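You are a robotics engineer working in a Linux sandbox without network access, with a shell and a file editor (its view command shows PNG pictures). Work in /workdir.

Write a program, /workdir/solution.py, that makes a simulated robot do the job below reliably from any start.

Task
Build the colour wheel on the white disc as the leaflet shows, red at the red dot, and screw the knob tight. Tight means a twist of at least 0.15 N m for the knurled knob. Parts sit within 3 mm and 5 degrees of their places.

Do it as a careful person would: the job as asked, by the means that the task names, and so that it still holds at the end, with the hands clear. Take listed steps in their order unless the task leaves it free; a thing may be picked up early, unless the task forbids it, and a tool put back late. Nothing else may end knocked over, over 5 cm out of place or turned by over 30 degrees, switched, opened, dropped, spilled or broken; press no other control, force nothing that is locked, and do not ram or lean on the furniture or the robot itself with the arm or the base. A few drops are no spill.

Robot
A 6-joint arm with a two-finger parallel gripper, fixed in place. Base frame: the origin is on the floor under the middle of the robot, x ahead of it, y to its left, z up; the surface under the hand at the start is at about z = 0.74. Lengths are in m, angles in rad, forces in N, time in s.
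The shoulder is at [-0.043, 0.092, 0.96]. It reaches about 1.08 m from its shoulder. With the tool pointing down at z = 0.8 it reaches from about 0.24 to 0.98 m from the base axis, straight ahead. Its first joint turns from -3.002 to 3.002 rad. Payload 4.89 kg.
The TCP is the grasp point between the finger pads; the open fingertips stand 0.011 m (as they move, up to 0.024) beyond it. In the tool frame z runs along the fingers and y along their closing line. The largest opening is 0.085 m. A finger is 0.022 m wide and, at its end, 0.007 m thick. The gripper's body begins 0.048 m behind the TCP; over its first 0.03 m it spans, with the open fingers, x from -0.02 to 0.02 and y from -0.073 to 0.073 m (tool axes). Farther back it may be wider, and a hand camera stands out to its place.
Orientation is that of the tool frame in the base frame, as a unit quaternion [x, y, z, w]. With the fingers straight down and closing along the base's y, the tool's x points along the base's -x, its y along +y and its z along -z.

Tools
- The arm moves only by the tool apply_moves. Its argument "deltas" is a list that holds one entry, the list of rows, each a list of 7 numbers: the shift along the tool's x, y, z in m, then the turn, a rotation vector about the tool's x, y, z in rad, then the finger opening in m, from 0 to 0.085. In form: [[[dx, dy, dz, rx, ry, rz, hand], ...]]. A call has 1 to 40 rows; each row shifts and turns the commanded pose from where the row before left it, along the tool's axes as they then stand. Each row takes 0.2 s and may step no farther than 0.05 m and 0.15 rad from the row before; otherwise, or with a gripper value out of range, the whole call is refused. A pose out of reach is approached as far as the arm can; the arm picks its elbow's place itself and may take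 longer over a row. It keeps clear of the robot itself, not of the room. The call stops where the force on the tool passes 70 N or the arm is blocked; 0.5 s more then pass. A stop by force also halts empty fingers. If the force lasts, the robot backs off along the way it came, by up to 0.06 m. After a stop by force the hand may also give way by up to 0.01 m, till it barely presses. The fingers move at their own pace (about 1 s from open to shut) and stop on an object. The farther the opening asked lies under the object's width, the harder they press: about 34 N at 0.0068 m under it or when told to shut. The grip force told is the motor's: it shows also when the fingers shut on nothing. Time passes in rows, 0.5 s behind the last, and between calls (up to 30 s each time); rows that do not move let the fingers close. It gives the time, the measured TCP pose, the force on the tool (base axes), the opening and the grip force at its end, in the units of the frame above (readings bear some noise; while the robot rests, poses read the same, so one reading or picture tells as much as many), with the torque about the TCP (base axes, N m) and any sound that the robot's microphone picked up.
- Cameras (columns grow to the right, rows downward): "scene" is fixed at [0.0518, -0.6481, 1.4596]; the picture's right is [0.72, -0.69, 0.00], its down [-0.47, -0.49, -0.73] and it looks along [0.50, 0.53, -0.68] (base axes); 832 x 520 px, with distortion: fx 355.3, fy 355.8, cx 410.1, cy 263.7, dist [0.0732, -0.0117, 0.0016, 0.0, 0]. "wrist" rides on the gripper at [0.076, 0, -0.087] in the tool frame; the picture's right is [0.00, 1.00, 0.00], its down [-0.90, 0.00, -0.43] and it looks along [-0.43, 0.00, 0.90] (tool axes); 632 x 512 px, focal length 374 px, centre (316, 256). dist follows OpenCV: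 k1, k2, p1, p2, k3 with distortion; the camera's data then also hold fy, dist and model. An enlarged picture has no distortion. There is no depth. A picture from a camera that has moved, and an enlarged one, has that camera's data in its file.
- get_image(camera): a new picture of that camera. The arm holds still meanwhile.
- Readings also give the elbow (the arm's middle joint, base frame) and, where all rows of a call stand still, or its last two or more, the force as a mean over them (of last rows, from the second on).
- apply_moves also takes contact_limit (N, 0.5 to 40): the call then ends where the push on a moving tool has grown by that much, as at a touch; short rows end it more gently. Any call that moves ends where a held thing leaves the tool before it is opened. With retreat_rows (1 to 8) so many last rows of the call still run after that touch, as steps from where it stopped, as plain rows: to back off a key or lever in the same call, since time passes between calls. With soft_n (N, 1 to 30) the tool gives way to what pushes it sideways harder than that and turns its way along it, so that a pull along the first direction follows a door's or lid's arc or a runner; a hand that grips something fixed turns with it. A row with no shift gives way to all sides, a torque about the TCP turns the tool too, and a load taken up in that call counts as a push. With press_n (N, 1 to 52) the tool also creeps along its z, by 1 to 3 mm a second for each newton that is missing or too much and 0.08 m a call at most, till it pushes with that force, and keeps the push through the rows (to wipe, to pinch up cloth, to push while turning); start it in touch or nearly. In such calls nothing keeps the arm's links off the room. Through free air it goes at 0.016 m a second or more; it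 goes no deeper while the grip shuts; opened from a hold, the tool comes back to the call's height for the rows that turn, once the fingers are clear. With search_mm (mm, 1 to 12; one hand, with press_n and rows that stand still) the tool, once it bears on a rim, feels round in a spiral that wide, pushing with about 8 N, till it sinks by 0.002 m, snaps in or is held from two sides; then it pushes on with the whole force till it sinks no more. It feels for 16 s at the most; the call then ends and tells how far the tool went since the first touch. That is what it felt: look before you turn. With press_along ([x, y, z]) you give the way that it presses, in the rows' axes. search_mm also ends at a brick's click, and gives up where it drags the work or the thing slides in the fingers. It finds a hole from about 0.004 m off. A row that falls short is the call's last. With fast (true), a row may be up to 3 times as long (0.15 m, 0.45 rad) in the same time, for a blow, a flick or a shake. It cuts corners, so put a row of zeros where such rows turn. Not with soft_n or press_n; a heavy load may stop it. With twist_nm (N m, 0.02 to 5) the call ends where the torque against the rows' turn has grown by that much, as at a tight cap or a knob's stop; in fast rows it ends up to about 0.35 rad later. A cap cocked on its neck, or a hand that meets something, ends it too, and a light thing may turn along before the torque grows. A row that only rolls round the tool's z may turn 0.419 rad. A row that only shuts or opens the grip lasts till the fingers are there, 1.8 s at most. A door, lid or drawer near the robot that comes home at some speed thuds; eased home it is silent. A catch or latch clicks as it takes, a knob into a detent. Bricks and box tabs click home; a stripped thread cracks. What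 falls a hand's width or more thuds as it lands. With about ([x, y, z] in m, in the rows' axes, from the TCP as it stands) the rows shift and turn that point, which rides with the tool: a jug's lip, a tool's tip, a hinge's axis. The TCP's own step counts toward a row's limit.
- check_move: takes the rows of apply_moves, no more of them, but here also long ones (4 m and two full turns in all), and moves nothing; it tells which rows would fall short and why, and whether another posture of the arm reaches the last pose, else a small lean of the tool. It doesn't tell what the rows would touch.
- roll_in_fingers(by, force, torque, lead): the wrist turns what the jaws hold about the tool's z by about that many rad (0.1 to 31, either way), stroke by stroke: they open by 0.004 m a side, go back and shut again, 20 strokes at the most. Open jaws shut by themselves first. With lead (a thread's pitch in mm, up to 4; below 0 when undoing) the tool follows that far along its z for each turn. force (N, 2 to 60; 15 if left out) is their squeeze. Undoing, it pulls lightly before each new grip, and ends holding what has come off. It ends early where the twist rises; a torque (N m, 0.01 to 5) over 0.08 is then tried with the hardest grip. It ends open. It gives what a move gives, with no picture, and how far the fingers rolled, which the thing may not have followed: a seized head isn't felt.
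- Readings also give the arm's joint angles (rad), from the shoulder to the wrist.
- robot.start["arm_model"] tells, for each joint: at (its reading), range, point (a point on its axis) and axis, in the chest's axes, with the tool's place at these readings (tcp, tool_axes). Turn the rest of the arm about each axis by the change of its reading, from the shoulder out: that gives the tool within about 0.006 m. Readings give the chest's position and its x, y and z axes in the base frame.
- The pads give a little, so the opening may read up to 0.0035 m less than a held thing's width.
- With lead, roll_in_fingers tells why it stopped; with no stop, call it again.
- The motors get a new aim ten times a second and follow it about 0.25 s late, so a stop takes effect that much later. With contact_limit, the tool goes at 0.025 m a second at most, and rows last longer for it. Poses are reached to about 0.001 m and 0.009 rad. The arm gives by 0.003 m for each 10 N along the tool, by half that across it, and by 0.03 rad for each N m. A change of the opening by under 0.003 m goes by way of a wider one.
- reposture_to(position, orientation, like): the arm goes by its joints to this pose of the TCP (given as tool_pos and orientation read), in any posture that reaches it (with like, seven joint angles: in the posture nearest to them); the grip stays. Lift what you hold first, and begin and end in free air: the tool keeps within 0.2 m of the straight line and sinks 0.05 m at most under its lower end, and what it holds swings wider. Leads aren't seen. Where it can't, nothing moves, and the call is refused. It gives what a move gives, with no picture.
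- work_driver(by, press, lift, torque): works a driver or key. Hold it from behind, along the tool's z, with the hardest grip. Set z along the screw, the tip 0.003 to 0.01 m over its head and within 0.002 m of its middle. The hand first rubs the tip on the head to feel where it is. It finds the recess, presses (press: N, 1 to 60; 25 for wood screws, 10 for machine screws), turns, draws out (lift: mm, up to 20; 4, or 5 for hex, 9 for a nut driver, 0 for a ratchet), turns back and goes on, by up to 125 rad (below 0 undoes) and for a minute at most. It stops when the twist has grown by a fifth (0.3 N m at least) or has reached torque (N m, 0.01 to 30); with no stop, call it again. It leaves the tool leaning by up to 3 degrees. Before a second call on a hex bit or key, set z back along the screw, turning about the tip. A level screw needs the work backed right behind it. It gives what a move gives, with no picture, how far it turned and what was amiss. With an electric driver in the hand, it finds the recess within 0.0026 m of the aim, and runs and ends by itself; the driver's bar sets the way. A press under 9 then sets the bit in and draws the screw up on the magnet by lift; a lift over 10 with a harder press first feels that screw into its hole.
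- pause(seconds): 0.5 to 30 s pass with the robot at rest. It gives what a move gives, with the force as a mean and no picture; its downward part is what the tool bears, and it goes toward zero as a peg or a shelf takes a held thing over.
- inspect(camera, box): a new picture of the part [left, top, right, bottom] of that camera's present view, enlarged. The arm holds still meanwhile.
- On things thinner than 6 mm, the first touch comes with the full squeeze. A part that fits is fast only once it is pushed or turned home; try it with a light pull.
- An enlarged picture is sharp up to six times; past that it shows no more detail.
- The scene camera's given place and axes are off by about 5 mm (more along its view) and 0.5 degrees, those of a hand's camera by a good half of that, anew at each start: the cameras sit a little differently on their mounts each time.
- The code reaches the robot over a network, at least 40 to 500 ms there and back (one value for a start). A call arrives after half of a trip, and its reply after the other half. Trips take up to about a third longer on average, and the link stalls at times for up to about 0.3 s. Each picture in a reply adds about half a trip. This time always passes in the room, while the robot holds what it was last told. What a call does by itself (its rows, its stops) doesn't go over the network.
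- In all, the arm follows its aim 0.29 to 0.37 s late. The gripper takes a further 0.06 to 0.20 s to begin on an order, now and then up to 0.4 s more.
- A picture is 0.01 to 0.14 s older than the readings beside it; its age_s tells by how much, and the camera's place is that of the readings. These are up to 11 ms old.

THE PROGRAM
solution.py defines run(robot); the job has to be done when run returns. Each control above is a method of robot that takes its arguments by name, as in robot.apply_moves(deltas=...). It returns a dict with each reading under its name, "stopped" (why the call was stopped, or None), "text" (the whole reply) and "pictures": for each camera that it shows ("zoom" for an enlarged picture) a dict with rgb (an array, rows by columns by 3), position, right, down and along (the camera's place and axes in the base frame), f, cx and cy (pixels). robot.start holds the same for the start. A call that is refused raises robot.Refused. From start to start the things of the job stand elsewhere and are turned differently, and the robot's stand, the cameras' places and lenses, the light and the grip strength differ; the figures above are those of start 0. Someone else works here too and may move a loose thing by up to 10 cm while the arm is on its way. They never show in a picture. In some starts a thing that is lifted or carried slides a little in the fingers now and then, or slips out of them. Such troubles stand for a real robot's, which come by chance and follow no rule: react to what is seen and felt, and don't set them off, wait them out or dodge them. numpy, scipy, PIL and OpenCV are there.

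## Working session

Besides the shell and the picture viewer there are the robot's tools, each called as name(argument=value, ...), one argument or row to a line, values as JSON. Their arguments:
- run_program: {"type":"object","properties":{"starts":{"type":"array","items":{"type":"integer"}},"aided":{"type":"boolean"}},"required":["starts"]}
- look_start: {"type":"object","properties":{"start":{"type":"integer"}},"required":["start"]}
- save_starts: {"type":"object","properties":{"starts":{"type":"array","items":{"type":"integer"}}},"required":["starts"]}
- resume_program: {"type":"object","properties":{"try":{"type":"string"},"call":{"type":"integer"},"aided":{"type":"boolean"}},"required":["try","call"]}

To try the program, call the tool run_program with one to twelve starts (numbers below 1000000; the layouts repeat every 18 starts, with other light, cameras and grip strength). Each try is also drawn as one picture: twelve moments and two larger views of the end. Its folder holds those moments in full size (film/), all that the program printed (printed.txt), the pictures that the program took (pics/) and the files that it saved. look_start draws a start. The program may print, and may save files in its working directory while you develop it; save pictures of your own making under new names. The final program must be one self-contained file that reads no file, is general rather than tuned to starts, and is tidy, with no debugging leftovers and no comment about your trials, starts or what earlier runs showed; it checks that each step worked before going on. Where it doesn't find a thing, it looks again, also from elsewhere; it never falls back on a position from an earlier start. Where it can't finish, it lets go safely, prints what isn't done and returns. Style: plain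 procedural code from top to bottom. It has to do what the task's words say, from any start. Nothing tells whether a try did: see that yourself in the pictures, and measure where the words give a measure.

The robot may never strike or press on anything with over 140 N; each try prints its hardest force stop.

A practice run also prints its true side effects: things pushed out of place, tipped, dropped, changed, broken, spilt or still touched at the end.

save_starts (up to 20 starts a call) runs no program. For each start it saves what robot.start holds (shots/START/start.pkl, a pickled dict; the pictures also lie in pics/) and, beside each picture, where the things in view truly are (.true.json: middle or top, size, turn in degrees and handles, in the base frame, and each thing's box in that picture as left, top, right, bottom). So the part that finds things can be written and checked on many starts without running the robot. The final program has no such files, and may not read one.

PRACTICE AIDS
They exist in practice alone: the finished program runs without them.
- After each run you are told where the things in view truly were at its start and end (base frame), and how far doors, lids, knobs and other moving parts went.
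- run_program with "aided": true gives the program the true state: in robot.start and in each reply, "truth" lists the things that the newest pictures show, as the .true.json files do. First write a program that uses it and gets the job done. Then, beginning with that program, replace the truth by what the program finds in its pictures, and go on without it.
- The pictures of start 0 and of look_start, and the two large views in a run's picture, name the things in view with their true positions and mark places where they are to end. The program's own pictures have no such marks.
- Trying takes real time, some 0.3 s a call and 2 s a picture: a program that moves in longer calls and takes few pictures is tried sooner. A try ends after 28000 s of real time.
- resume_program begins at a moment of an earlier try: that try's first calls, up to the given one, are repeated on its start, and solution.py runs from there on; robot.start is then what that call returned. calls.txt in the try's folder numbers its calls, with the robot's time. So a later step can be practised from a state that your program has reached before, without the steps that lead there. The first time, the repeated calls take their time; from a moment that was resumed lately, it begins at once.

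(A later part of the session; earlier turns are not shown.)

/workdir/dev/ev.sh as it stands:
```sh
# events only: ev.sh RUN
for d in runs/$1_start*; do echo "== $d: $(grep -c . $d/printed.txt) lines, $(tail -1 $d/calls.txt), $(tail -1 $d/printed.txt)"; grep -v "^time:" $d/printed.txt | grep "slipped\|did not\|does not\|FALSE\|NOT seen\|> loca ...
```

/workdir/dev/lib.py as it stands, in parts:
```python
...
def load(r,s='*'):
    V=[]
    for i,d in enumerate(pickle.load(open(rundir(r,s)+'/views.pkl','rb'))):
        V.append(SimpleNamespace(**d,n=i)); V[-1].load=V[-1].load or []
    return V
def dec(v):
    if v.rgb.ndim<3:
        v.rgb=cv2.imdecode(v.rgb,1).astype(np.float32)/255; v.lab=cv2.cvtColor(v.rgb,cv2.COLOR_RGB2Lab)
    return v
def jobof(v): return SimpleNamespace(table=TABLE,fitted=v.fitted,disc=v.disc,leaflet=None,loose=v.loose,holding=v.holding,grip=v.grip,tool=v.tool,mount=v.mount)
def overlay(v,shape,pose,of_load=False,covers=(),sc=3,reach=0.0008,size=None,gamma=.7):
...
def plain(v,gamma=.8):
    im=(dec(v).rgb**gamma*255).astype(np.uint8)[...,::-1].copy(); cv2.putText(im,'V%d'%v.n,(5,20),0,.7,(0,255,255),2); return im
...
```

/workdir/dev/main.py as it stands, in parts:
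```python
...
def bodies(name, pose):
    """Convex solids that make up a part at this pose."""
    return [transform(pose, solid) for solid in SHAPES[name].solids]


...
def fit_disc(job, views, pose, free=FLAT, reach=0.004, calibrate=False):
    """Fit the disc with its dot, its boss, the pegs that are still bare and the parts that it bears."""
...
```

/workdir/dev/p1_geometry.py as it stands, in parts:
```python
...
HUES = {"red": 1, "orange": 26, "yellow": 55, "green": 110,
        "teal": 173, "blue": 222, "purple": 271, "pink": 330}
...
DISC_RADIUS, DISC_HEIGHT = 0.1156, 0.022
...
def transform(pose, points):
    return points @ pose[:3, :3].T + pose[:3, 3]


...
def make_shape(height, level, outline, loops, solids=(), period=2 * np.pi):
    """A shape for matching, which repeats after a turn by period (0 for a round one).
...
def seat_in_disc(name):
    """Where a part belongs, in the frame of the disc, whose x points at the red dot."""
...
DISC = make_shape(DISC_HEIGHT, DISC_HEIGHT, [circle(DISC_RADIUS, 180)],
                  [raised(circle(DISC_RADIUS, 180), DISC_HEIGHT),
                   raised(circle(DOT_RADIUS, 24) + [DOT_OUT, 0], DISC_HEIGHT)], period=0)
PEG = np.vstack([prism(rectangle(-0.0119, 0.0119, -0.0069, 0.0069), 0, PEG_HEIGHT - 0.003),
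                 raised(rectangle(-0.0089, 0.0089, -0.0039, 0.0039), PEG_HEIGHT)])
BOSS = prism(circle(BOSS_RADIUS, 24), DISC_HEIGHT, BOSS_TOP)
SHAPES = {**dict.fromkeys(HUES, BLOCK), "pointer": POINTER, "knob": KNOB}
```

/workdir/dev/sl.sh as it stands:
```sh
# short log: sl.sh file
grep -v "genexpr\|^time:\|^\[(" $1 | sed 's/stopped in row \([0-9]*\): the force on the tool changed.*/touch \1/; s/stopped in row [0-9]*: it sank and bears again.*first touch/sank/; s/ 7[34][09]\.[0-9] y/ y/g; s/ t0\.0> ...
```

run_program(
  starts=[3,4,5,6,7,8],
  aided=true,
)

```text
start 3: the program ran to its end; ended at 679 s after 278 calls; force stops 0; side effects: none; picture: runs/017_start3/film.png
truly, at the start (base frame, m): wheel disc middle [0.778, 0.479, 0.773], turned 134.0 degrees; red colour block middle [0.708, 0.15, 0.748], turned -29.0 degrees; orange colour block middle [0.527, 0.581, 0.748], turned -44.0 degrees; yellow colour block middle [0.82, 0.215, 0.748], turned -111.0 degrees; green colour block middle [0.413, 0.503, 0.748], turned -167.0 degrees; teal colour block middle [0.979, 0.248, 0.748], turned 153.0 degrees; blue colour block middle [0.612, 0.655, 0.748], turned -86.0 degrees; purple colour block middle [0.561, 0.401, 0.748], turned -45.0 degrees; pink colour block middle [0.941, 0.336, 0.748], turned 47.0 degrees; three-armed pointer middle [0.581, 0.264, 0.747], turned -77.0 degrees; knurled knob middle [0.724, 0.273, 0.748], turned 162.0 degrees
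truly, at the end (base frame, m): wheel disc middle [0.777, 0.479, 0.773], turned 135.0 degrees; red colour block middle [0.824, 0.526, 0.77], turned -45.0 degrees; orange colour block middle [0.843, 0.479, 0.77], turned -90.0 degrees; yellow colour block middle [0.824, 0.433, 0.77], turned -135.0 degrees; green colour block middle [0.777, 0.413, 0.77], turned -180.0 degrees; teal colour block middle [0.731, 0.432, 0.77], turned 135.0 degrees; blue colour block middle [0.712, 0.479, 0.77], turned 90.0 degrees; purple colour block middle [0.731, 0.526, 0.77], turned 45.0 degrees; pink colour block middle [0.777, 0.545, 0.77], turned 0.0 degrees; three-armed pointer middle [0.781, 0.466, 0.786], turned 15.0 degrees; knurled knob middle [0.777, 0.479, 0.801], turned 163.0 degrees; leaflet middle [0.96, 0.636, 0.873], turned -45.0 degrees
] [0. 0. 0.] ag 0.87 
> fit_part (knob) t=463
  > pick_up (knob) t=463
    plan_grip (knob) = ((0, (0, 0), 0.0000, 0.0275, 0.0400, 0.0030, True), 0.0000, True)
    fit pick_up (V43) <724.4 272.5 739.9 y0.0 t0.0> d [ 0.5 -0.2  0. ] [0. 0. 0.] ag 0.89 
  pick_up (knob) = True
  > put_in (knob) t=482
    fit check_hold (V44) <778.1 478.8 818.1 y24.1 t0.3> d [0.1 0.1 0. ] [-0. -0.  0.] ag 0.90 
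    fit fit_disc (V44) <778.0 479.1 739.9 y44.1 t0.0> d [-0.1  0.1  0. ] [0. 0. 0.] ag 0.87 
    ! t=495 <778.6 479.1 825.5 y-156.0 t0.4> F [-0.2, 1.3, 0.4] w 0.027 stopped in row 9: the force on the tool changed by as much as was asked; the commanded pose now lies on the ro []
    let_go <0.2 -0.3 5.3 y-19.9 t0.3> [-0.2, 1.3, 0.4] tool tilt 0.4 roll 1
  put_in (knob) = True
> tighten () t=496
  ! t=564 <778.8 479.5 822.9 y54.9 t0.8> F [-0.3, 0.8, 0.4] w 0.0413  ['fingers rolled: 18.326', 'strokes: 7']
  ! t=629 <777.9 479.1 820.4 y55.2 t0.8> F [-0.2, 0.2, 0.3] w 0.0413  ['fingers rolled: 15.708', 'strokes: 6']
  ! t=665 <777.9 479.7 819.9 y-121.7 t0.6> F [-0.5, 0.4, 0.4] w 0.0413 the twist at the wrist rose to the torque asked for ['fingers rolled: 3.962', 'strokes: 4', 'stopped: the twist at the wrist rose to the torque asked for']
    ! t=672 <777.8 478.8 832.8 y-155.0 t0.2> F [0.3, -0.4, 1.6] w 0.0003 stopped in row 16: the force on the tool changed by as much as was asked; the commanded pose now lies on the r []
  touch_down (0.8093, 0.0000) = 0.8089
fit fit_disc (V45) <777.1 478.9 739.9 y45.1 t0.0> d [-0.8  0.5  0. ] [0. 0. 1.] ag 0.90 
fit seen_in_place (V45) <823.9 526.0 761.9 y-44.4 t0.0> d [-0.1  0.4  0. ] [0.  0.  0.5] ag 0.88 
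fit seen_in_place (V45) <842.9 478.4 761.9 y-89.8 t0.0> d [ 0.6 -0.1  0. ] [0.  0.  0.1] ag 0.78 
fit seen_in_place (V45) <824.1 432.6 761.9 y-135.0 t0.0> d [-0.5 -0.   0. ] [ 0.   0.  -0.1] ag 1.00 
fit seen_in_place (V45) <777.4 412.9 761.9 y-179.8 t0.0> d [-0.2 -0.1  0. ] [0.  0.  0.1] ag 0.92 
fit seen_in_place (V45) <730.6 432.3 761.9 y135.2 t0.0> d [ 0.  -0.2  0. ] [0.  0.  0.1] ag 0.92 
fit seen_in_place (V45) <711.2 478.8 761.9 y89.8 t0.0> d [ 0.  -0.1  0. ] [ 0.   0.  -0.3] ag 0.98 
fit seen_in_place (V45) <730.9 525.8 761.9 y44.5 t0.0> d [ 0.7 -0.1  0. ] [ 0.   0.  -0.6] ag 0.74 
fit seen_in_place (V45) <777.2 545.2 761.9 y0.5 t0.0> d [0.2 0.3 0. ] [0.  0.  0.4] ag 0.99 
fit seen_in_place (V45) <777.2 478.8 779.3 y45.1 t0.0> d [ 0.1 -0.1  0. ] [0.  0.  0.1] ag 0.69 
the wheel is built and the knob is tight
cpu 25 pictures 46

start 4: the program ran to its end; ended at 700 s after 284 calls; force stops 0; side effects: none; picture: runs/017_start4/film.png
truly, at the start (base frame, m): wheel disc middle [0.665, 0.339, 0.773], turned -45.0 degrees; red colour block middle [0.792, 0.137, 0.748], turned 132.0 degrees; orange colour block middle [0.612, 0.539, 0.748], turned -34.0 degrees; yellow colour block middle [0.977, 0.212, 0.748], turned -60.0 degrees; green colour block middle [0.348, 0.21, 0.748], turned -39.0 degrees; teal colour block middle [0.611, 0.05, 0.748], turned -138.0 degrees; blue colour block middle [0.51, 0.632, 0.748], turned -115.0 degrees; purple colour block middle [0.46, 0.222, 0.748], turned -59.0 degrees; pink colour block middle [0.845, 0.224, 0.748], turned -138.0 degrees; three-armed pointer middle [0.453, 0.404, 0.747], turned 11.0 degrees; knurled knob middle [0.729, 0.091, 0.748], turned 148.0 degrees
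truly, at the end (base frame, m): wheel disc middle [0.664, 0.34, 0.773], turned -45.0 degrees; red colour block middle [0.617, 0.293, 0.77], turned 135.0 degrees; orange colour block middle [0.598, 0.339, 0.77], turned 90.0 degrees; yellow colour block middle [0.617, 0.386, 0.77], turned 45.0 degrees; green colour block middle [0.664, 0.406, 0.77], turned 0.0 degrees; teal colour block middle [0.711, 0.386, 0.77], turned -45.0 degrees; blue colour block middle [0.73, 0.34, 0.77], turned -90.0 degrees; purple colour block middle [0.71, 0.293, 0.77], turned -135.0 degrees; pink colour block middle [0.664, 0.274, 0.77], turned -180.0 degrees; three-armed pointer middle [0.655, 0.331, 0.786], turned -44.0 degrees; knurled knob middle [0.664, 0.34, 0.801], turned 138.0 degrees; leaflet middle [0.845, 0.525, 0.873], turned -44.0 degrees

> fit_part (knob) t=487
  > pick_up (knob) t=487
    plan_grip (knob) = ((0, (0, 0), 0.0000, 0.0275, 0.0400, 0.0030, True), 0.0000, True)
    fit pick_up (V42) <729.5 90.0 739.8 y0.0 t0.0> d [-0.2  0.2  0. ] [0. 0. 0.] ag 0.90 
  pick_up (knob) = True
  > put_in (knob) t=506
    fit check_hold (V43) <666.0 340.5 818.0 y15.3 t0.6> d [ 0.5 -0.6  0. ] [ 0. -0. -0.] ag 0.91 
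    fit fit_disc (V43) <664.6 339.0 739.8 y-134.8 t0.0> d [-0.1  0.1  0. ] [0. 0. 0.] ag 0.93 
    ! t=519 <664.8 339.7 824.5 y-164.6 t0.3> F [-0.6, -0.3, -0.4] w 0.0277 stopped in row 9: the force on the tool changed by as much as was asked; the commanded pose now lies on the ro []
    let_go <-0.6 0.3 5.2 y150.1 t0.2> [-0.6, -0.3, -0.4] tool tilt 0.3 roll 3
  put_in (knob) = True
> tighten () t=520
  ! t=585 <664.3 339.4 822.1 y45.3 t0.9> F [-0.5, -0.1, 0.8] w 0.0417  ['fingers rolled: 18.326', 'strokes: 7']
  ! t=651 <663.4 339.0 820.0 y45.5 t0.6> F [0.5, 0.0, -0.1] w 0.0418  ['fingers rolled: 15.708', 'strokes: 6']
  ! t=687 <664.2 339.5 820.2 y-145.9 t0.6> F [-0.3, -0.3, 0.2] w 0.0422 the twist at the wrist rose to the torque asked for ['fingers rolled: 3.962', 'strokes: 4', 'stopped: the twist at the wrist rose to the torque asked for']
    ! t=694 <664.7 338.9 832.8 y-162.1 t0.2> F [0.0, -0.2, 1.3] w 0.0001 stopped in row 16: the force on the tool changed by as much as was asked; the commanded pose now lies on the r []
  touch_down (0.8092, 0.0000) = 0.8089
fit fit_disc (V44) <664.0 339.3 739.8 y-134.8 t0.0> d [ 0.2 -0.6  0. ] [0. 0. 0.] ag 0.93 
fit seen_in_place (V44) <616.6 293.7 761.8 y135.2 t0.0> d [ 1.5 -0.3  0. ] [0. 0. 0.] ag 0.71 
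fit seen_in_place (V44) <598.1 339.1 761.8 y90.1 t0.0> d [ 0.1 -0.1  0. ] [ 0.  0. -0.] ag 0.99 
fit seen_in_place (V44) <617.4 385.9 761.8 y45.1 t0.0> d [ 0.2 -0.1  0. ] [ 0.   0.  -0.1] ag 0.99 
fit seen_in_place (V44) <662.3 405.5 761.8 y0.1 t0.0> d [-1.4  0.2  0. ] [ 0.   0.  -0.1] ag 0.67 
fit seen_in_place (V44) <711.2 386.4 761.8 y-45.1 t0.0> d [0.3 0.7 0. ] [ 0.   0.  -0.2] ag 0.97 
fit seen_in_place (V44) <730.3 339.6 761.8 y-90.1 t0.0> d [-0.1  0.3  0. ] [ 0.   0.  -0.3] ag 0.96 
fit seen_in_place (V44) <709.7 291.9 761.8 y-134.9 t0.0> d [ 1.3 -0.1  0. ] [ 0.   0.  -0.1] ag 0.59 
fit seen_in_place (V44) <664.3 273.3 761.8 y-180.0 t0.0> d [-0.1 -0.1  0. ] [ 0.   0.  -0.1] ag 1.00 
fit seen_in_place (V44) <664.4 339.9 779.2 y-134.4 t0.0> d [-0.7 -0.2  0. ] [0.  0.  0.4] ag 0.72 
the wheel is built and the knob is tight
cpu 25 pictures 45

start 5: the program ran to its end; ended at 834 s after 292 calls; force stops 0; side effects: none; picture: runs/017_start5/film.png
truly, at the start (base frame, m): wheel disc middle [0.746, 0.342, 0.773], turned -50.0 degrees; red colour block middle [0.817, 0.14, 0.748], turned -41.0 degrees; orange colour block middle [0.659, 0.514, 0.748], turned -50.0 degrees; yellow colour block middle [1.025, 0.218, 0.748], turned -54.0 degrees; green colour block middle [0.401, 0.216, 0.748], turned -67.0 degrees; teal colour block middle [0.668, 0.107, 0.748], turned 65.0 degrees; blue colour block middle [0.561, 0.62, 0.748], turned 84.0 degrees; purple colour block middle [0.494, 0.497, 0.748], turned 71.0 degrees; pink colour block middle [0.919, 0.11, 0.748], turned -123.0 degrees; three-armed pointer middle [0.538, 0.223, 0.747], turned 44.0 degrees; knurled knob middle [0.652, 0.199, 0.748], turned 180.0 degrees
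truly, at the end (base frame, m): wheel disc middle [0.746, 0.341, 0.773], turned -50.0 degrees; red colour block middle [0.695, 0.299, 0.77], turned 129.0 degrees; orange colour block middle [0.68, 0.347, 0.77], turned 85.0 degrees; yellow colour block middle [0.704, 0.392, 0.77], turned 40.0 degrees; green colour block middle [0.752, 0.407, 0.77], turned -6.0 degrees; teal colour block middle [0.797, 0.384, 0.77], turned -51.0 degrees; blue colour block middle [0.812, 0.335, 0.77], turned -96.0 degrees; purple colour block middle [0.788, 0.291, 0.77], turned -140.0 degrees; pink colour block middle [0.74, 0.276, 0.77], turned 175.0 degrees; three-armed pointer middle [0.758, 0.337, 0.786], turned 70.0 degrees; knurled knob middle [0.746, 0.341, 0.801], turned -175.0 degrees; leaflet middle [0.925, 0.529, 0.873], turned -45.0 degrees
g 0.85 
> fit_part (knob) t=620
  > pick_up (knob) t=620
    plan_grip (knob) = ((0, (0, 0), 0.0000, 0.0275, 0.0400, 0.0030, True), 0.0000, True)
    fit pick_up (V47) <652.7 198.7 740.1 y0.0 t0.0> d [0.4 0.3 0. ] [0. 0. 0.] ag 0.91 
  pick_up (knob) = True
  > put_in (knob) t=638
    fit check_hold (V48) <746.6 343.2 817.8 y20.1 t0.2> d [ 0.2 -0.   0. ] [ 0. -0.  0.] ag 0.93 
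    fit fit_disc (V48) <746.4 341.7 740.1 y-140.0 t0.0> d [-0.2  0.2  0. ] [0. 0. 0.] ag 0.90 
    ! t=652 <746.3 341.5 824.9 y-159.6 t0.5> F [0.0, 0.6, 1.8] w 0.0278 stopped in row 9: the force on the tool changed by as much as was asked; the commanded pose now lies on the ro []
    let_go <-0.2 0.5 5.4 y160.0 t0.1> [0.0, 0.6, 1.8] tool tilt 0.5 roll -4
  put_in (knob) = True
> tighten () t=654
  ! t=719 <746.6 341.6 821.4 y50.4 t0.9> F [0.0, 0.4, 0.5] w 0.0417  ['fingers rolled: 18.326', 'strokes: 7']
  ! t=782 <746.0 340.9 818.8 y39.8 t1.1> F [0.1, -0.2, 0.5] w 0.0417  ['fingers rolled: 15.882', 'strokes: 6']
  ! t=818 <746.1 341.2 818.7 y-129.9 t1.2> F [-0.7, -0.7, 0.4] w 0.0417 the twist at the wrist rose to the torque asked for ['fingers rolled: 3.91', 'strokes: 4', 'stopped: the twist at the wrist rose to the torque asked for']
    ! t=826 <746.5 341.3 832.7 y-164.0 t0.2> F [0.0, -0.7, 0.2] w 0.0 stopped in row 16: the force on the tool changed by as much as was asked; the commanded pose now lies on the r []
  touch_down (0.8095, 0.0000) = 0.8088
fit fit_disc (V49) <745.5 341.2 740.1 y-140.1 t0.0> d [ 1.1 -0.1  0. ] [ 0.   0.  -0.1] ag 0.89 
fit seen_in_place (V49) <694.8 298.9 762.1 y129.6 t0.0> d [0.1 0.  0. ] [ 0.   0.  -0.3] ag 0.96 
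fit seen_in_place (V49) <679.8 347.1 762.1 y84.9 t0.0> d [ 0. -0.  0.] [0.  0.  0.1] ag 1.00 
fit seen_in_place (V49) <703.7 392.0 762.1 y39.8 t0.0> d [ 0.5 -0.2  0. ] [ 0.   0.  -0.1] ag 0.99 
fit seen_in_place (V49) <750.3 407.1 762.1 y-5.4 t0.0> d [-1.2  0.1  0. ] [ 0.   0.  -0.3] ag 0.71 
fit seen_in_place (V49) <796.8 383.5 762.1 y-50.8 t0.0> d [0.4 0.5 0. ] [ 0.   0.  -0.7] ag 0.91 
fit seen_in_place (V49) <811.6 335.5 762.1 y-96.1 t0.0> d [-0.3  0.3  0. ] [ 0.  0. -1.] ag 0.93 
fit seen_in_place (V49) <786.6 289.7 762.1 y-140.2 t0.0> d [ 1.5 -0.2  0. ] [ 0.   0.  -0.1] ag 0.60 
fit seen_in_place (V49) <739.7 275.3 762.1 y174.8 t0.0> d [-0.   0.1  0. ] [ 0.   0.  -0.1] ag 0.99 
fit seen_in_place (V49) <745.4 341.2 779.5 y-140.2 t0.0> d [ 0.  -0.1  0. ] [ 0.   0.  -0.1] ag 0.70 
the wheel is built and the knob is tight
cpu 27 pictures 50

start 6: the program ran to its end; ended at 685 s after 282 calls; force stops 0; side effects: none; picture: runs/017_start6/film.png
truly, at the start (base frame, m): wheel disc middle [0.793, 0.378, 0.773], turned 47.0 degrees; red colour block middle [0.877, 0.18, 0.748], turned 130.0 degrees; orange colour block middle [0.645, 0.551, 0.748], turned 154.0 degrees; yellow colour block middle [1.068, 0.278, 0.748], turned -123.0 degrees; green colour block middle [0.501, 0.546, 0.748], turned 38.0 degrees; teal colour block middle [0.665, 0.182, 0.748], turned 37.0 degrees; blue colour block middle [0.615, 0.675, 0.748], turned -72.0 degrees; purple colour block middle [0.585, 0.416, 0.748], turned 134.0 degrees; pink colour block middle [0.955, 0.252, 0.748], turned -60.0 degrees; three-armed pointer middle [0.574, 0.257, 0.747], turned 167.0 degrees; knurled knob middle [0.817, 0.13, 0.748], turned -114.0 degrees
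truly, at the end (base frame, m): wheel disc middle [0.726, 0.365, 0.773], turned 50.0 degrees; red colour block middle [0.776, 0.322, 0.77], turned -130.0 degrees; orange colour block middle [0.732, 0.299, 0.77], turned -175.0 degrees; yellow colour block middle [0.683, 0.315, 0.77], turned 140.0 degrees; green colour block middle [0.66, 0.359, 0.77], turned 95.0 degrees; teal colour block middle [0.676, 0.407, 0.77], turned 50.0 degrees; blue colour block middle [0.721, 0.43, 0.77], turned 5.0 degrees; purple colour block middle [0.769, 0.415, 0.77], turned -41.0 degrees; pink colour block middle [0.792, 0.37, 0.77], turned -86.0 degrees; three-armed pointer middle [0.728, 0.378, 0.786], turned 169.0 degrees; knurled knob middle [0.726, 0.365, 0.801], turned -117.0 degrees; leaflet middle [0.961, 0.565, 0.873], turned -45.0 degrees
fit_part (knob) t=474
  > pick_up (knob) t=474
    plan_grip (knob) = ((0, (0, 0), 0.0000, 0.0275, 0.0400, 0.0030, True), 0.0000, True)
    fit pick_up (V43) <816.7 130.0 739.9 y0.0 t0.0> d [ 0.1 -0.   0. ] [0. 0. 0.] ag 0.93 
  pick_up (knob) = True
  > put_in (knob) t=492
    fit check_hold (V44) <728.8 365.7 817.9 y19.6 t0.2> d [ 0.7  0.1 -0. ] [-0. -0.  0.] ag 0.91 
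    fit fit_disc (V44) <726.9 364.6 739.9 y-40.2 t0.0> d [-0.1 -0.1  0. ] [0.  0.  0.1] ag 0.90 
    ! t=505 <726.5 364.5 824.8 y-160.4 t0.2> F [-0.4, 0.0, -0.6] w 0.0278 stopped in row 8: the force on the tool changed by as much as was asked; the commanded pose now lies on the ro []
    let_go <-0.1 -0.0 5.3 y59.8 t0.2> [-0.4, 0.0, -0.6] tool tilt 0.2 roll -1
  put_in (knob) = True
> tighten () t=507
  ! t=573 <726.3 364.6 823.1 y50.2 t0.1> F [-0.9, 0.5, -0.1] w 0.0416  ['fingers rolled: 18.326', 'strokes: 7']
  ! t=636 <725.9 365.0 822.2 y50.2 t1.0> F [0.2, -0.4, 0.7] w 0.0416  ['fingers rolled: 15.708', 'strokes: 6']
  ! t=672 <725.8 364.8 822.3 y-131.2 t0.6> F [-0.5, -0.5, 0.2] w 0.0416 the twist at the wrist rose to the torque asked for ['fingers rolled: 3.979', 'strokes: 4', 'stopped: the twist at the wrist rose to the torque asked for']
    ! t=679 <727.3 364.5 832.9 y-161.2 t0.3> F [-0.1, 0.6, 0.6] w 0.0001 stopped in row 16: the force on the tool changed by as much as was asked; the commanded pose now lies on the r []
  touch_down (0.8093, 0.0000) = 0.8090
fit fit_disc (V45) <726.0 364.7 739.9 y-40.3 t0.0> d [-0.7 -0.5  0. ] [ 0.   0.  -0.1] ag 0.88 
fit seen_in_place (V45) <775.4 321.2 761.9 y-130.2 t0.0> d [ 1.2 -0.2  0. ] [0.  0.  0.1] ag 0.56 
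fit seen_in_place (V45) <729.9 298.7 761.9 y-175.2 t0.0> d [1.6 0.1 0. ] [0.  0.  0.1] ag 0.70 
fit seen_in_place (V45) <683.4 314.6 761.9 y139.7 t0.0> d [ 0.1 -0.2  0. ] [0. 0. 0.] ag 0.99 
fit seen_in_place (V45) <660.6 358.1 761.9 y94.6 t0.0> d [-1.2 -0.2  0. ] [ 0.   0.  -0.1] ag 0.71 
fit seen_in_place (V45) <675.8 407.5 761.9 y49.8 t0.0> d [ 0.2 -0.1  0. ] [0.  0.  0.1] ag 1.00 
fit seen_in_place (V45) <719.3 430.1 761.9 y4.6 t0.0> d [-1.3 -0.3  0. ] [ 0.   0.  -0.1] ag 0.61 
fit seen_in_place (V45) <769.1 415.6 761.9 y-40.5 t0.0> d [-0.1  0.7  0. ] [ 0.   0.  -0.2] ag 0.80 
fit seen_in_place (V45) <792.1 370.2 761.9 y-86.1 t0.0> d [-0.   0.3  0. ] [ 0.   0.  -0.8] ag 1.00 
fit seen_in_place (V45) <725.8 365.0 779.3 y-40.6 t0.0> d [-0.3  0.1  0. ] [ 0.   0.  -0.3] ag 0.69 
the wheel is built and the knob is tight
cpu 22 pictures 46

start 7: the program ran to its end; ended at 652 s after 261 calls; force stops 0; side effects: none; picture: runs/017_start7/film.png
truly, at the start (base frame, m): wheel disc middle [0.735, 0.339, 0.773], turned -45.0 degrees; red colour block middle [0.812, 0.168, 0.748], turned 113.0 degrees; orange colour block middle [0.603, 0.478, 0.748], turned -29.0 degrees; yellow colour block middle [0.942, 0.283, 0.748], turned -42.0 degrees; green colour block middle [0.436, 0.485, 0.748], turned 73.0 degrees; teal colour block middle [0.736, 0.062, 0.748], turned 121.0 degrees; blue colour block middle [0.686, 0.558, 0.748], turned -44.0 degrees; purple colour block middle [0.482, 0.283, 0.748], turned 52.0 degrees; pink colour block middle [0.913, 0.21, 0.748], turned -45.0 degrees; three-armed pointer middle [0.572, 0.191, 0.747], turned 24.0 degrees; knurled knob middle [0.864, 0.093, 0.748], turned -37.0 degrees
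truly, at the end (base frame, m): wheel disc middle [0.735, 0.339, 0.773], turned -45.0 degrees; red colour block middle [0.688, 0.293, 0.77], turned 135.0 degrees; orange colour block middle [0.669, 0.339, 0.77], turned 90.0 degrees; yellow colour block middle [0.689, 0.386, 0.77], turned 45.0 degrees; green colour block middle [0.735, 0.405, 0.77], turned 0.0 degrees; teal colour block middle [0.782, 0.386, 0.77], turned -45.0 degrees; blue colour block middle [0.801, 0.339, 0.77], turned -90.0 degrees; purple colour block middle [0.782, 0.293, 0.77], turned -135.0 degrees; pink colour block middle [0.735, 0.273, 0.77], turned -180.0 degrees; three-armed pointer middle [0.725, 0.33, 0.786], turned -45.0 degrees; knurled knob middle [0.735, 0.339, 0.801], turned -44.0 degrees; leaflet middle [0.905, 0.551, 0.873], turned -45.0 degrees
0. ] [0.  0.  0.1] ag 0.88 
> fit_part (knob) t=446
  > pick_up (knob) t=446
    plan_grip (knob) = ((0, (0, 0), 0.0000, 0.0275, 0.0400, 0.0030, True), 0.0000, True)
    fit pick_up (V40) <864.0 93.0 739.9 y0.0 t0.0> d [-0.2 -0.   0. ] [0. 0. 0.] ag 0.94 
  pick_up (knob) = True
  > put_in (knob) t=460
    fit check_hold (V41) <734.7 339.3 816.7 y15.2 t0.4> d [0.3 0.  0. ] [-0. -0. -0.] ag 0.94 
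    fit fit_disc (V41) <735.1 339.4 739.9 y-134.9 t0.0> d [0.1 0.1 0. ] [0. 0. 0.] ag 0.91 
    ! t=474 <734.7 339.1 824.1 y-164.9 t0.3> F [0.8, -0.3, 1.1] w 0.0274 stopped in row 9: the force on the tool changed by as much as was asked; the commanded pose now lies on the ro []
    let_go <-0.1 0.3 5.7 y150.1 t0.3> [0.8, -0.3, 1.1] tool tilt 0.3 roll 1
  put_in (knob) = True
> tighten () t=475
  ! t=541 <735.5 339.2 821.5 y45.0 t0.4> F [-0.3, 0.0, 0.4] w 0.041  ['fingers rolled: 18.326', 'strokes: 7']
  ! t=604 <735.0 339.0 818.8 y45.0 t0.6> F [0.7, 0.5, 0.1] w 0.041  ['fingers rolled: 15.708', 'strokes: 6']
  ! t=639 <735.3 339.3 818.4 y179.7 t0.3> F [0.1, -0.3, -0.9] w 0.041 the twist at the wrist rose to the torque asked for ['fingers rolled: 3.508', 'strokes: 4', 'stopped: the twist at the wrist rose to the torque asked for']
    ! t=646 <734.5 339.0 832.6 y-163.6 t0.3> F [-0.1, 0.6, 0.3] w 0.0001 stopped in row 16: the force on the tool changed by as much as was asked; the commanded pose now lies on the r []
  touch_down (0.8093, 0.0000) = 0.8087
fit fit_disc (V42) <734.9 339.7 739.9 y-134.9 t0.0> d [-0.1 -0.3  0. ] [ 0.   0.  -0.1] ag 0.86 
fit seen_in_place (V42) <688.1 293.0 761.9 y135.2 t0.0> d [0.1 0.1 0. ] [0.  0.  0.1] ag 0.89 
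fit seen_in_place (V42) <669.1 339.6 761.9 y90.1 t0.0> d [ 0.  -0.1  0. ] [ 0.  0. -0.] ag 0.99 
fit seen_in_place (V42) <688.4 386.3 761.9 y45.0 t0.0> d [ 0.1 -0.1  0. ] [ 0.  0. -0.] ag 0.99 
fit seen_in_place (V42) <733.4 405.5 761.9 y-0.1 t0.0> d [-1.5 -0.2  0. ] [ 0.   0.  -0.1] ag 0.60 
fit seen_in_place (V42) <782.1 386.4 761.9 y-44.9 t0.0> d [0.3 0.4 0. ] [0. 0. 0.] ag 0.99 
fit seen_in_place (V42) <801.2 339.8 761.9 y-90.2 t0.0> d [-0.1  0.2  0. ] [ 0.   0.  -0.2] ag 0.94 
fit seen_in_place (V42) <781.0 292.6 761.9 y-135.0 t0.0> d [ 0.7 -0.2  0. ] [ 0.  0. -0.] ag 0.63 
fit seen_in_place (V42) <735.2 273.7 761.9 y-179.9 t0.0> d [-0.2 -0.   0. ] [0. 0. 0.] ag 0.98 
fit seen_in_place (V42) <734.5 339.4 779.3 y-134.9 t0.0> d [ 0.5 -0.2  0. ] [0.  0.  0.1] ag 0.70 
the wheel is built and the knob is tight
cpu 23 pictures 43

start 8: the program ran to its end; ended at 697 s after 267 calls; force stops 0; side effects: none; picture: runs/017_start8/film.png
truly, at the start (base frame, m): wheel disc middle [0.685, -0.224, 0.773], turned -83.0 degrees; red colour block middle [0.503, -0.48, 0.748], turned -108.0 degrees; orange colour block middle [0.697, -0.005, 0.748], turned 103.0 degrees; yellow colour block middle [0.773, -0.469, 0.748], turned -85.0 degrees; green colour block middle [0.508, 0.045, 0.748], turned -123.0 degrees; teal colour block middle [0.415, -0.284, 0.748], turned -40.0 degrees; blue colour block middle [0.81, 0.048, 0.748], turned -108.0 degrees; purple colour block middle [0.608, -0.023, 0.748], turned -79.0 degrees; pink colour block middle [0.64, -0.448, 0.748], turned -175.0 degrees; three-armed pointer middle [0.388, -0.126, 0.747], turned 116.0 degrees; knurled knob middle [0.508, -0.161, 0.748], turned 37.0 degrees
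truly, at the end (base frame, m): wheel disc middle [0.685, -0.224, 0.773], turned -83.0 degrees; red colour block middle [0.619, -0.232, 0.77], turned 97.0 degrees; orange colour block middle [0.633, -0.183, 0.77], turned 52.0 degrees; yellow colour block middle [0.677, -0.158, 0.77], turned 7.0 degrees; green colour block middle [0.725, -0.171, 0.77], turned -38.0 degrees; teal colour block middle [0.75, -0.215, 0.77], turned -83.0 degrees; blue colour block middle [0.737, -0.264, 0.77], turned -128.0 degrees; purple colour block middle [0.693, -0.289, 0.77], turned -173.0 degrees; pink colour block middle [0.644, -0.276, 0.77], turned 143.0 degrees; three-armed pointer middle [0.69, -0.211, 0.786], turned 157.0 degrees; knurled knob middle [0.685, -0.224, 0.801], turned 12.0 degrees; leaflet middle [0.929, -0.23, 0.873], turned -90.0 degrees
nob) = False
  > pick_up (knob) t=488
    plan_grip (knob) = ((0, (0, 0), 5.7596, 0.0275, 0.0400, 0.0030, True), 0.0000, True)
    fit pick_up (V46) <508.3 -161.4 739.7 y0.0 t0.0> d [-0.1 -0.1  0. ] [0. 0. 0.] ag 0.87 
  pick_up (knob) = True
  > put_in (knob) t=502
    fit check_hold (V47) <686.9 -225.2 819.8 y-3.1 t0.3> d [ 0.1 -0.2  0. ] [-0.  0.  0.] ag 0.85 
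    fit fit_disc (V47) <684.7 -223.8 739.7 y-173.0 t0.0> d [0.3 0.2 0. ] [ 0.  0. -0.] ag 0.87 
    ! t=516 <685.8 -224.5 824.8 y147.0 t0.6> F [-0.3, 0.3, 0.6] w 0.0277 stopped in row 9: the force on the tool changed by as much as was asked; the commanded pose now lies on the ro []
    let_go <-0.6 0.9 5.1 y169.9 t0.3> [-0.3, 0.3, 0.6] tool tilt 0.6 roll 2
  put_in (knob) = True
> tighten () t=517
  ! t=582 <684.4 -223.8 821.7 y-3.3 t0.3> F [0.1, 0.3, -0.1] w 0.0414  ['fingers rolled: 18.326', 'strokes: 7']
  ! t=647 <685.2 -223.7 820.7 y-3.6 t0.1> F [0.2, -0.3, -0.1] w 0.0414  ['fingers rolled: 15.708', 'strokes: 6']
  ! t=683 <685.2 -223.5 821.1 y177.9 t0.3> F [0.8, 0.2, -0.1] w 0.0414 the twist at the wrist rose to the torque asked for ['fingers rolled: 3.979', 'strokes: 4', 'stopped: the twist at the wrist rose to the torque asked for']
    ! t=691 <684.0 -224.1 832.9 y148.7 t0.3> F [-0.6, -0.8, 0.1] w 0.0 stopped in row 16: the force on the tool changed by as much as was asked; the commanded pose now lies on the r []
  touch_down (0.8091, 0.0000) = 0.8090
fit fit_disc (V48) <685.1 -223.8 739.7 y-172.8 t0.0> d [-0.4  0.1  0. ] [0.  0.  0.1] ag 0.83 
fit seen_in_place (V48) <619.5 -230.6 761.7 y97.2 t0.0> d [ 1.4 -0.   0. ] [0. 0. 0.] ag 0.70 
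fit seen_in_place (V48) <633.1 -183.5 761.7 y52.1 t0.0> d [-0.1 -0.2  0. ] [ 0.  0. -0.] ag 1.00 
fit seen_in_place (V48) <677.0 -158.5 761.7 y7.1 t0.0> d [ 0.1 -0.2  0. ] [ 0.  0. -0.] ag 1.00 
fit seen_in_place (V48) <724.5 -171.0 761.7 y-38.4 t0.0> d [-1.3 -0.1  0. ] [ 0.   0.  -0.5] ag 0.65 
fit seen_in_place (V48) <750.4 -214.2 761.7 y-83.2 t0.0> d [-1.4 -0.   0. ] [ 0.   0.  -0.4] ag 0.72 
fit seen_in_place (V48) <737.3 -264.2 761.7 y-128.1 t0.0> d [-0.2 -0.   0. ] [ 0.   0.  -0.3] ag 0.90 
fit seen_in_place (V48) <692.3 -289.3 761.7 y-172.9 t0.0> d [ 1.  -0.1  0. ] [ 0.   0.  -0.1] ag 0.79 
fit seen_in_place (V48) <644.7 -276.0 761.7 y142.6 t0.0> d [-0.1 -0.   0. ] [0.  0.  0.5] ag 0.98 
fit seen_in_place (V48) <685.2 -223.4 779.1 y-173.5 t0.0> d [-0.2 -0.4  0. ] [ 0.   0.  -0.7] ag 0.67 
the wheel is built and the knob is tight
cpu 47 pictures 49
```

```bash
cd /workdir; sh dev/ev.sh 017; sh dev/sl.sh runs/017_start6/printed.txt 130 | grep "fit_disc" | awk '{print $3,$4,$5,$6,$(NF)}' | tr '\n' ';'
```

```text
== runs/017_start3: 182 lines, 278 678.8 s apply_moves, cpu 25 pictures 46
> locate (yellow) t=133;> lay_down () t=228;> locate (teal) t=234;> press () t=267;> press () t=313;> lay_down () t=382;> locate (pink) t=388;the wheel is built and the knob is tight;
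== runs/017_start4: 185 lines, 284 699.9 s apply_moves, cpu 25 pictures 45
> press () t=120;> lay_down () t=151;> locate (yellow) t=158;> locate (yellow) t=170;> press () t=250;> press () t=294;! t=368 <558.5 249.0 811.9 y-99.1 t0.3> F [-0.2, -0.4, -1.2] w 0.04 stopped in row 8: the held thing left the ;the purple part slipped out of the fingers;hover FALSE None <-0.2 0.0 24.1 y-0.5 t0.4>;> locate (purple) t=370;the wheel is built and the knob is tight;
== runs/017_start5: 194 lines, 292 834.1 s apply_moves, cpu 27 pictures 50
> lay_down () t=179;> locate (yellow) t=187;> find_disc () t=365;> find_disc () t=380;> find_disc () t=396;hover FALSE blue <0.3 0.2 23.6 y179.8 t0.3>;> lay_down () t=403;> locate (blue) t=424;the wheel is built and the knob is tight;
== runs/017_start6: 180 lines, 282 685.1 s apply_moves, cpu 22 pictures 46
> find_disc () t=28;> lay_down () t=153;> locate (yellow) t=162;> press () t=199;> press () t=242;> lay_down () t=386;> locate (pink) t=391;the wheel is built and the knob is tight;
== runs/017_start7: 169 lines, 261 651.9 s apply_moves, cpu 23 pictures 43
the fingers did not get hold of the yellow part;> locate (yellow) t=136;> lay_down () t=155;> locate (yellow) t=163;the wheel is built and the knob is tight;
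== runs/017_start8: 176 lines, 267 697.2 s apply_moves, cpu 47 pictures 49
> locate (yellow) t=143;> locate (knob) t=440;fallen_part (knob) = <619.2 -778.3 730.0 y-2.0 t27.8>;> locate (knob) t=464;fallen_part (knob) = None;the wheel is built and the knob is tight;
(V0) <794.6 376.9 738.7 1.00;(V0, V1, V2, V3, -0.2];(V5) <728.2 363.7 738.8 0.99;(V5, V6, V7, V8, -1.;(V13) <726.6 364.5 y-40.3> 0.93;(V14) <726.7 364.8 y-40.3> 0.96;(V16) <726.8 364.7 y-40.3> 0.91;(V17) <726.9 364.5 y-40.3> 0.93;(V21) <726.8 364.6 y-40.3> 0.97;(V22) <726.8 364.7 y-40.3> 0.96;(V24) <726.7 364.5 y-40.3> 0.96;(V25) <727.0 364.6 y-40.3> 0.98;(V27) <727.0 364.6 y-40.2> 0.86;(V28) <727.0 364.8 y-40.3> 0.95;(V30) <727.2 364.5 y-40.2> 0.83;(V31) <726.9 364.5 y-40.3> 0.94;(V33) <727.0 364.4 y-39.9> 0.69;(V34) <726.9 364.8 y-40.3> 0.90;(V38) <727.4 364.6 y-40.9> 0.73;(V39) <726.8 364.4 y-40.3> 0.87;(V41) <727.0 364.5 y-40.2> 0.89;(V42) <727.0 364.7 y-40.3> 0.86;(V44) <726.9 364.6 y-40.2> 0.90;(V45) <726.0 364.7 y-40.3> 0.88;
```

```bash
cd /workdir && sh dev/sl.sh runs/017_start6/printed.txt 150 | head -16; echo; sh dev/sl.sh runs/017_start5/printed.txt 150 | awk '/fit_part \(blue/,/fit_part \(purple/'; echo;  sh dev/sl.sh runs/017_start8/printed.txt 150 | awk '/fit_part \(knob/,/put_in \(knob/'; sh dev/sl.sh runs/017_start8/printed.txt 400 | grep -o "knob:<[^>]*>";  sh dev/sl.sh runs/017_start7/printed.txt 150 | awk '/fit_part \(yellow/,/put_in \(yellow/'; sh dev/sl.sh runs/017_start3/printed.txt 150 | awk '/fit_part \(yellow/,/put_in \(yellow/'; sh dev/sl.sh runs/017_start4/printed.txt 150 | awk '/fit_part \(yellow/,/put_in \(yellow/'
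```

```text
> calibrate () t=0
  > find_disc () t=0
      fit fit_disc (V0) <794.6 376.9 738.7 y-42.9 t0.4> d [-0.1  1.  -1.3] [-0.2  0.3 -0.9] ag 1.00 
    disc_in () = <794.0 376.0 y-42.0>
  find_disc () = V0
    ! t=14 <709.2 332.4 785.6 y106.7 t0.3> F [-0.2, 0.2, 1.0] w 0.0 touch 16
  touch_down (0.7620, 1.5708) = 0.7617
  fit fit_disc (V0, V1, V2, V3, V4) <793.4 377.6 y-43.0> d [-1.5  0.8  0. ] [ 0.  0. -1.] ag 0.77 [ 2.3 -1.6 -1.7 -3.5 -3.6 -0.2]
  > find_disc () t=28
      fit fit_disc (V5) <728.2 363.7 738.8 y-40.4 t0.4> d [ 0.3 -0.1 -0.9] [-0.2  0.4 -0.4] ag 0.99 
    disc_in () = <728.0 364.0 y-40.0>
  find_disc () = V5
    ! t=42 <644.2 319.8 785.8 y107.1 t0.3> F [0.4, 0.4, 0.0] w 0.0001 touch 16
  touch_down (0.7617, 1.5708) = 0.7619
  fit fit_disc (V5, V6, V7, V8, V9) <726.8 364.6 y-40.3> d [-1.3 -0.3  0. ] [ 0.   0.  -0.3] ag 0.97 [ 2.1 -1.2 -1.9 -2.7 -2.2 -1.9]
> survey () t=57

> fit_part (blue) t=337
  > pick_up (blue) t=337
    plan_grip (blue) = ((0, (0, 0), 0, 0.0520, 0.0630, 0.0040, True), 0.0000, True)
    fit pick_up (V27) <560.8 620.7 y83.8> d [ 0.  -0.2  0. ] [ 0.   0.  -0.2] ag 0.96 
  pick_up (blue) = True
  > put_in (blue) t=356
    fit check_hold (V28) <812.3 334.6 789.6 y-95.0 t0.1> d [-0.2  0.   0. ] [-0.  -0.  -0.1] ag 0.98 
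    fit fit_disc (V28) <746.2 341.8 y-140.4> d [ 0.2 -0.3  0. ] [ 0.   0.  -0.3] ag 0.61 
    > find_disc () t=365
        fit fit_disc (V29) <746.3 341.6 y-140.0> d [ 0.3 -0.1  0.1] [-0. -0. -0.] ag 0.97 
      disc_in () = <746.6 341.7 y-140.0>
    find_disc () = V29
    fit check_hold (V30) <813.0 334.8 789.7 y-95.0 t0.1> d [0.8 0.1 0. ] [ 0.  -0.  -0.2] ag 0.98 
    fit fit_disc (V30) <746.0 341.8 y-140.4> d [ 0.4 -0.4  0. ] [ 0.   0.  -0.4] ag 0.65 
    > find_disc () t=380
        fit fit_disc (V31) <746.2 341.6 y-140.0> d [ 0.4 -0.1 -0.1] [ 0. -0. -0.] ag 0.97 
      disc_in () = <746.6 341.7 y-140.0>
    find_disc () = V31
    fit check_hold (V32) <813.6 335.7 789.8 y-95.0 t0.1> d [-0.6  0.  -0. ] [-0.   0.   0.2] ag 0.98 
    fit fit_disc (V32) <746.3 342.0 y-140.4> d [ 0.  -0.4  0. ] [ 0.   0.  -0.4] ag 0.65 
    > find_disc () t=396
        fit fit_disc (V33) <746.1 341.8 y-140.0> d [ 0.3 -0.3 -0.2] [-0. -0. -0.] ag 0.97 
      disc_in () = <746.6 341.7 y-140.0>
    find_disc () = V33
    hover FALSE blue <0.3 0.2 23.6 y179.8 t0.3>
  put_in (blue) = False
  > lay_down () t=403
    free_spot () = <562.4 366.2 763.7 y165.4 t0.3>
    ! t=423 <562.7 364.8 763.8 y165.6 t0.2> F [-0.1, -0.9, 1.2] w 0.0519 touch 22
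    let_go <-7.2 -251.4 -21.9 y80.9 t0.4> [-0.1, -0.9, 1.2] tool tilt 0.2 roll 38
  > locate (blue) t=424
    parts_in (0.2800) = {purple:<493.7 497.1 y70.7>, blue:<562.2 365.0 y-14.4>, pointer:<529.0 232.3 y73.7>, knob:<652.4 198.3 y0.0>}
  > pick_up (blue) t=429
    plan_grip (blue) = ((0, (0, 0), 0, 0.0520, 0.0630, 0.0040, True), 0.0000, True)
    fit pick_up (V35) <562.2 365.3 y-14.4> d [-0.   0.3  0. ] [0.  0.  0.1] ag 0.98 
  pick_up (blue) = True
  > put_in (blue) t=452
    fit check_hold (V36) <812.4 335.7 789.7 y-94.6 t0.2> d [0.4 0.4 0. ] [-0.   0.   0.2] ag 0.98 
    fit fit_disc (V36) <746.2 341.7 y-140.4> d [ 0.4 -0.2  0. ] [ 0.   0.  -0.4] ag 0.68 
    let_go <0.1 0.4 -0.1 y-0.1 t0.2> [1.9, -3.0, 3.5] tool tilt 0.2 roll 110
  put_in (blue) = True
  fit fit_disc (V37) <746.5 341.9 y-140.1> d [-0.4  0.   0. ] [0.  0.  0.3] ag 0.91 
  fit seen_in_place (V37) <812.3 336.2 762.1 y-96.0> d [-0.2  0.1  0. ] [ 0.  0. -1.] ag 0.89 
> fit_part (purple) t=480

> fit_part (knob) t=434
  > pick_up (knob) t=434
    plan_grip (knob) = ((0, (0, 0), 5.2360, 0.0275, 0.0400, 0.0030, True), 0.1047, False)
    fit pick_up (V39) <619.1 -764.3 y0.0> d [ 1.8 -3.2  0. ] [0. 0. 0.] ag 0.38 
    > locate (knob) t=440
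      parts_in (0.2800) = {}
      parts_in (0.2800) = {}
      fallen_part (knob) = <619.2 -778.3 y-2.0 t27.8>
  pick_up (knob) = False
  > pick_up (knob) t=447
    plan_grip (knob) = ((0, (0, 0), 5.2360, 0.0275, 0.0400, 0.0030, True), 0.0000, False)
    fit pick_up (V42) <620.1 -776.8 729.1 y-2.0 t27.8> d [0.9 1.8 0. ] [0. 0. 0.] ag 0.33 
    > locate (knob) t=464
      parts_in (0.2800) = {}
      parts_in (0.2800) = {}
      fallen_part (knob) = None
      parts_in (0.3800) = {knob:<508.4 -161.3 y0.0>}
  pick_up (knob) = False
  > pick_up (knob) t=488
    plan_grip (knob) = ((0, (0, 0), 5.7596, 0.0275, 0.0400, 0.0030, True), 0.0000, True)
    fit pick_up (V46) <508.3 -161.4 y0.0> d [-0.1 -0.1  0. ] [0. 0. 0.] ag 0.87 
  pick_up (knob) = True
  > put_in (knob) t=502
knob:<617.4 -761.0 y0.0>
knob:<508.4 -161.3 y0.0>
> fit_part (yellow) t=122
  > pick_up (yellow) t=122
    plan_grip (yellow) = ((1.5000, (0.0054, 0.0130), 1.1781, 0.0680, 0.0850, 0.0020, False), 0.1047, False)
    fit pick_up (V15) <941.6 282.8 y-42.2> d [-0.2 -0.5  0. ] [ 0.   0.  -0.1] ag 0.99 
    ! t=135 <953.6 289.1 765.8 y-154.9 t6.3> F [-0.4, 0.3, -0.7] w 0.0852 touch 9
the fingers did not get hold of the yellow part
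    > locate (yellow) t=136
      parts_in (0.2800) = {pink:<913.7 209.6 y-44.6>, yellow:<942.5 281.4 y-42.7>, knob:<864.5 92.7 y0.0>}
  pick_up (yellow) = False
  > pick_up (yellow) t=140
    plan_grip (yellow) = ((1.5000, (-0.0054, 0.0130), 1.9635, 0.0680, 0.0850, 0.0020, False), 0.1047, False)
    fit pick_up (V17) <942.0 281.5 y-42.7> d [-0.4 -0.3  0. ] [0. 0. 0.] ag 0.99 
  pick_up (yellow) = False
  > lay_down () t=155
    free_spot () = <821.2 172.3 759.3 y-115.9 t5.9>
    ! t=161 <821.0 171.7 758.9 y-115.8 t5.7> F [-0.4, 0.4, 0.2] w 0.0697 touch 11
    let_go <-69.7 -248.8 -22.4 y-93.3 t0.2> [-0.4, 0.4, 0.2] tool tilt 5.7 roll -63
  > locate (yellow) t=163
    parts_in (0.2800) = {teal:<736.1 61.4 y121.1>, yellow:<806.9 163.2 y-45.3>, pink:<913.4 210.0 y-44.8>, knob:<864.2 93.1 y0.0>}
  > pick_up (yellow) t=168
    plan_grip (yellow) = ((0, (0, 0), 0, 0.0520, 0.0630, 0.0040, True), 0.0000, True)
    fit pick_up (V19) <806.8 163.2 y-45.3> d [-0. -0.  0.] [ 0.  0. -0.] ag 0.99 
  pick_up (yellow) = True
  > put_in (yellow) t=185
> fit_part (yellow) t=129
  > pick_up (yellow) t=129
    plan_grip (yellow) = ((0, (0, 0), 3.1416, 0.0520, 0.0630, 0.0040, True), 0.0000, True)
    fit pick_up (V16) <817.6 208.4 y-108.4> d [ 6.  -0.8  0. ] [0.  0.  2.1] ag 0.13 
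    > locate (yellow) t=133
      parts_in (0.2800) = {yellow:<760.5 231.3 y-108.7>, teal:<979.0 248.4 y153.3>, knob:<723.9 272.8 y0.0>}
  pick_up (yellow) = False
  > pick_up (yellow) t=138
    plan_grip (yellow) = ((0, (0, 0), 3.1416, 0.0520, 0.0630, 0.0040, True), 0.0000, True)
    fit pick_up (V18) <760.9 231.7 y-108.8> d [-0.6  0.2  0. ] [ 0.   0.  -0.1] ag 0.96 
  pick_up (yellow) = True
  > put_in (yellow) t=156
> fit_part (yellow) t=130
  > pick_up (yellow) t=130
    plan_grip (yellow) = ((0, (0, 0), 3.1416, 0.0520, 0.0630, 0.0040, True), -0.3142, False)
    fit pick_up (V15) <977.3 212.0 y-59.8> d [-0.3 -0.3  0. ] [0.  0.  0.1] ag 0.95 
  pick_up (yellow) = False
  > lay_down () t=151
    free_spot () = <806.3 110.9 766.9 y-64.5 t18.0>
    ! t=157 <806.5 110.4 774.0 y-64.5 t18.1> F [0.2, 0.4, 1.1] w 0.0521 touch 9
    let_go <-61.8 -330.6 -14.9 y-109.5 t0.1> [0.2, 0.4, 1.1] tool tilt 18.1 roll -112
  > locate (yellow) t=158
    parts_in (0.2800) = {yellow:<807.9 107.7 y-64.4>, pink:<845.2 223.7 y-137.9>, knob:<729.4 89.8 y0.0>}
  > pick_up (yellow) t=165
    plan_grip (yellow) = ((0, (0, 0), 0, 0.0520, 0.0630, 0.0040, True), 0.0000, True)
    fit pick_up (V17) <807.9 107.7 y-64.4> d [-0.  0.  0.] [0. 0. 0.] ag 0.00 
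    > locate (yellow) t=170
      parts_in (0.2800) = {yellow:<812.0 32.0 y-67.7>, pink:<845.2 223.7 y-137.9>, knob:<729.4 89.9 y0.0>}
  pick_up (yellow) = False
  > pick_up (yellow) t=175
    plan_grip (yellow) = ((0, (0, 0), 0, 0.0520, 0.0630, 0.0040, True), 0.0000, True)
    fit pick_up (V19) <811.5 31.8 y-67.8> d [ 0.  -0.6  0. ] [ 0.   0.  -0.1] ag 1.00 
  pick_up (yellow) = True
  > put_in (yellow) t=191
```

```bash
cd /workdir && sh dev/sl.sh runs/017_start4/printed.txt 150 | awk '/fit_part \(purple/,/fit_part \(pink/' | cut -c1-140| head -14; python3 - <<'EOF'
exec(open('/workdir/dev/lib.py').read())
def discshape(job):
    loops, solids = list(DISC.loops), [BOSS] * ("pointer" not in job.fitted)
    solids += [transform(seat_in_disc(name), PEG) for name in HUES if name not in job.fitted]
    for name, place in job.fitted.items():
        loops += [transform(place, loop) for loop in SHAPES[name].loops]
        solids += bodies(name, place)
    return make_shape(DISC_HEIGHT, DISC_HEIGHT, [], loops, solids)
V=load(17,5); v=dec(V[28]); j=jobof(v)
P,ag=fit_disc(j,[v],v.disc); print(ag)
a=overlay(v,discshape(j),P,sc=2)
V=load(17,8); b=plain(V[39])
b=cv2.resize(b,None,fx=1,fy=1)
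c=plain(V[40])
cv2.imwrite('dev/a.png',np.hstack([a,np.vstack([b,c])]))
EOF
```

```text
> fit_part (purple) t=346
  > pick_up (purple) t=346
    plan_grip (purple) = ((0, (0, 0), 3.1416, 0.0520, 0.0630, 0.0040, True), -0.0000, True)
    fit pick_up (V31) <459.7 222.5 y-59.4> d [-0.6  0.3  0. ] [ 0.   0.  -0.1] ag 1.00 
  pick_up (purple) = True
  > put_in (purple) t=365
    ! t=368 <558.5 249.0 811.9 y-99.1 t0.3> F [-0.2, -0.4, -1.2] w 0.04 stopped in row 8: the held thing left the tool; the commanded pose i
the purple part slipped out of the fingers
    hover FALSE None <-0.2 0.0 24.1 y-0.5 t0.4>
  put_in (purple) = False
  > locate (purple) t=370
    parts_in (0.2800) = {purple:<486.9 229.3 y-71.0>, pointer:<450.5 416.9 y41.1>, knob:<729.7 89.8 y0.0>}
  > pick_up (purple) t=374
    plan_grip (purple) = ((0, (0, 0), 3.1416, 0.0520, 0.0630, 0.0040, True), 0.0000, True)
0.6051188299817185
```

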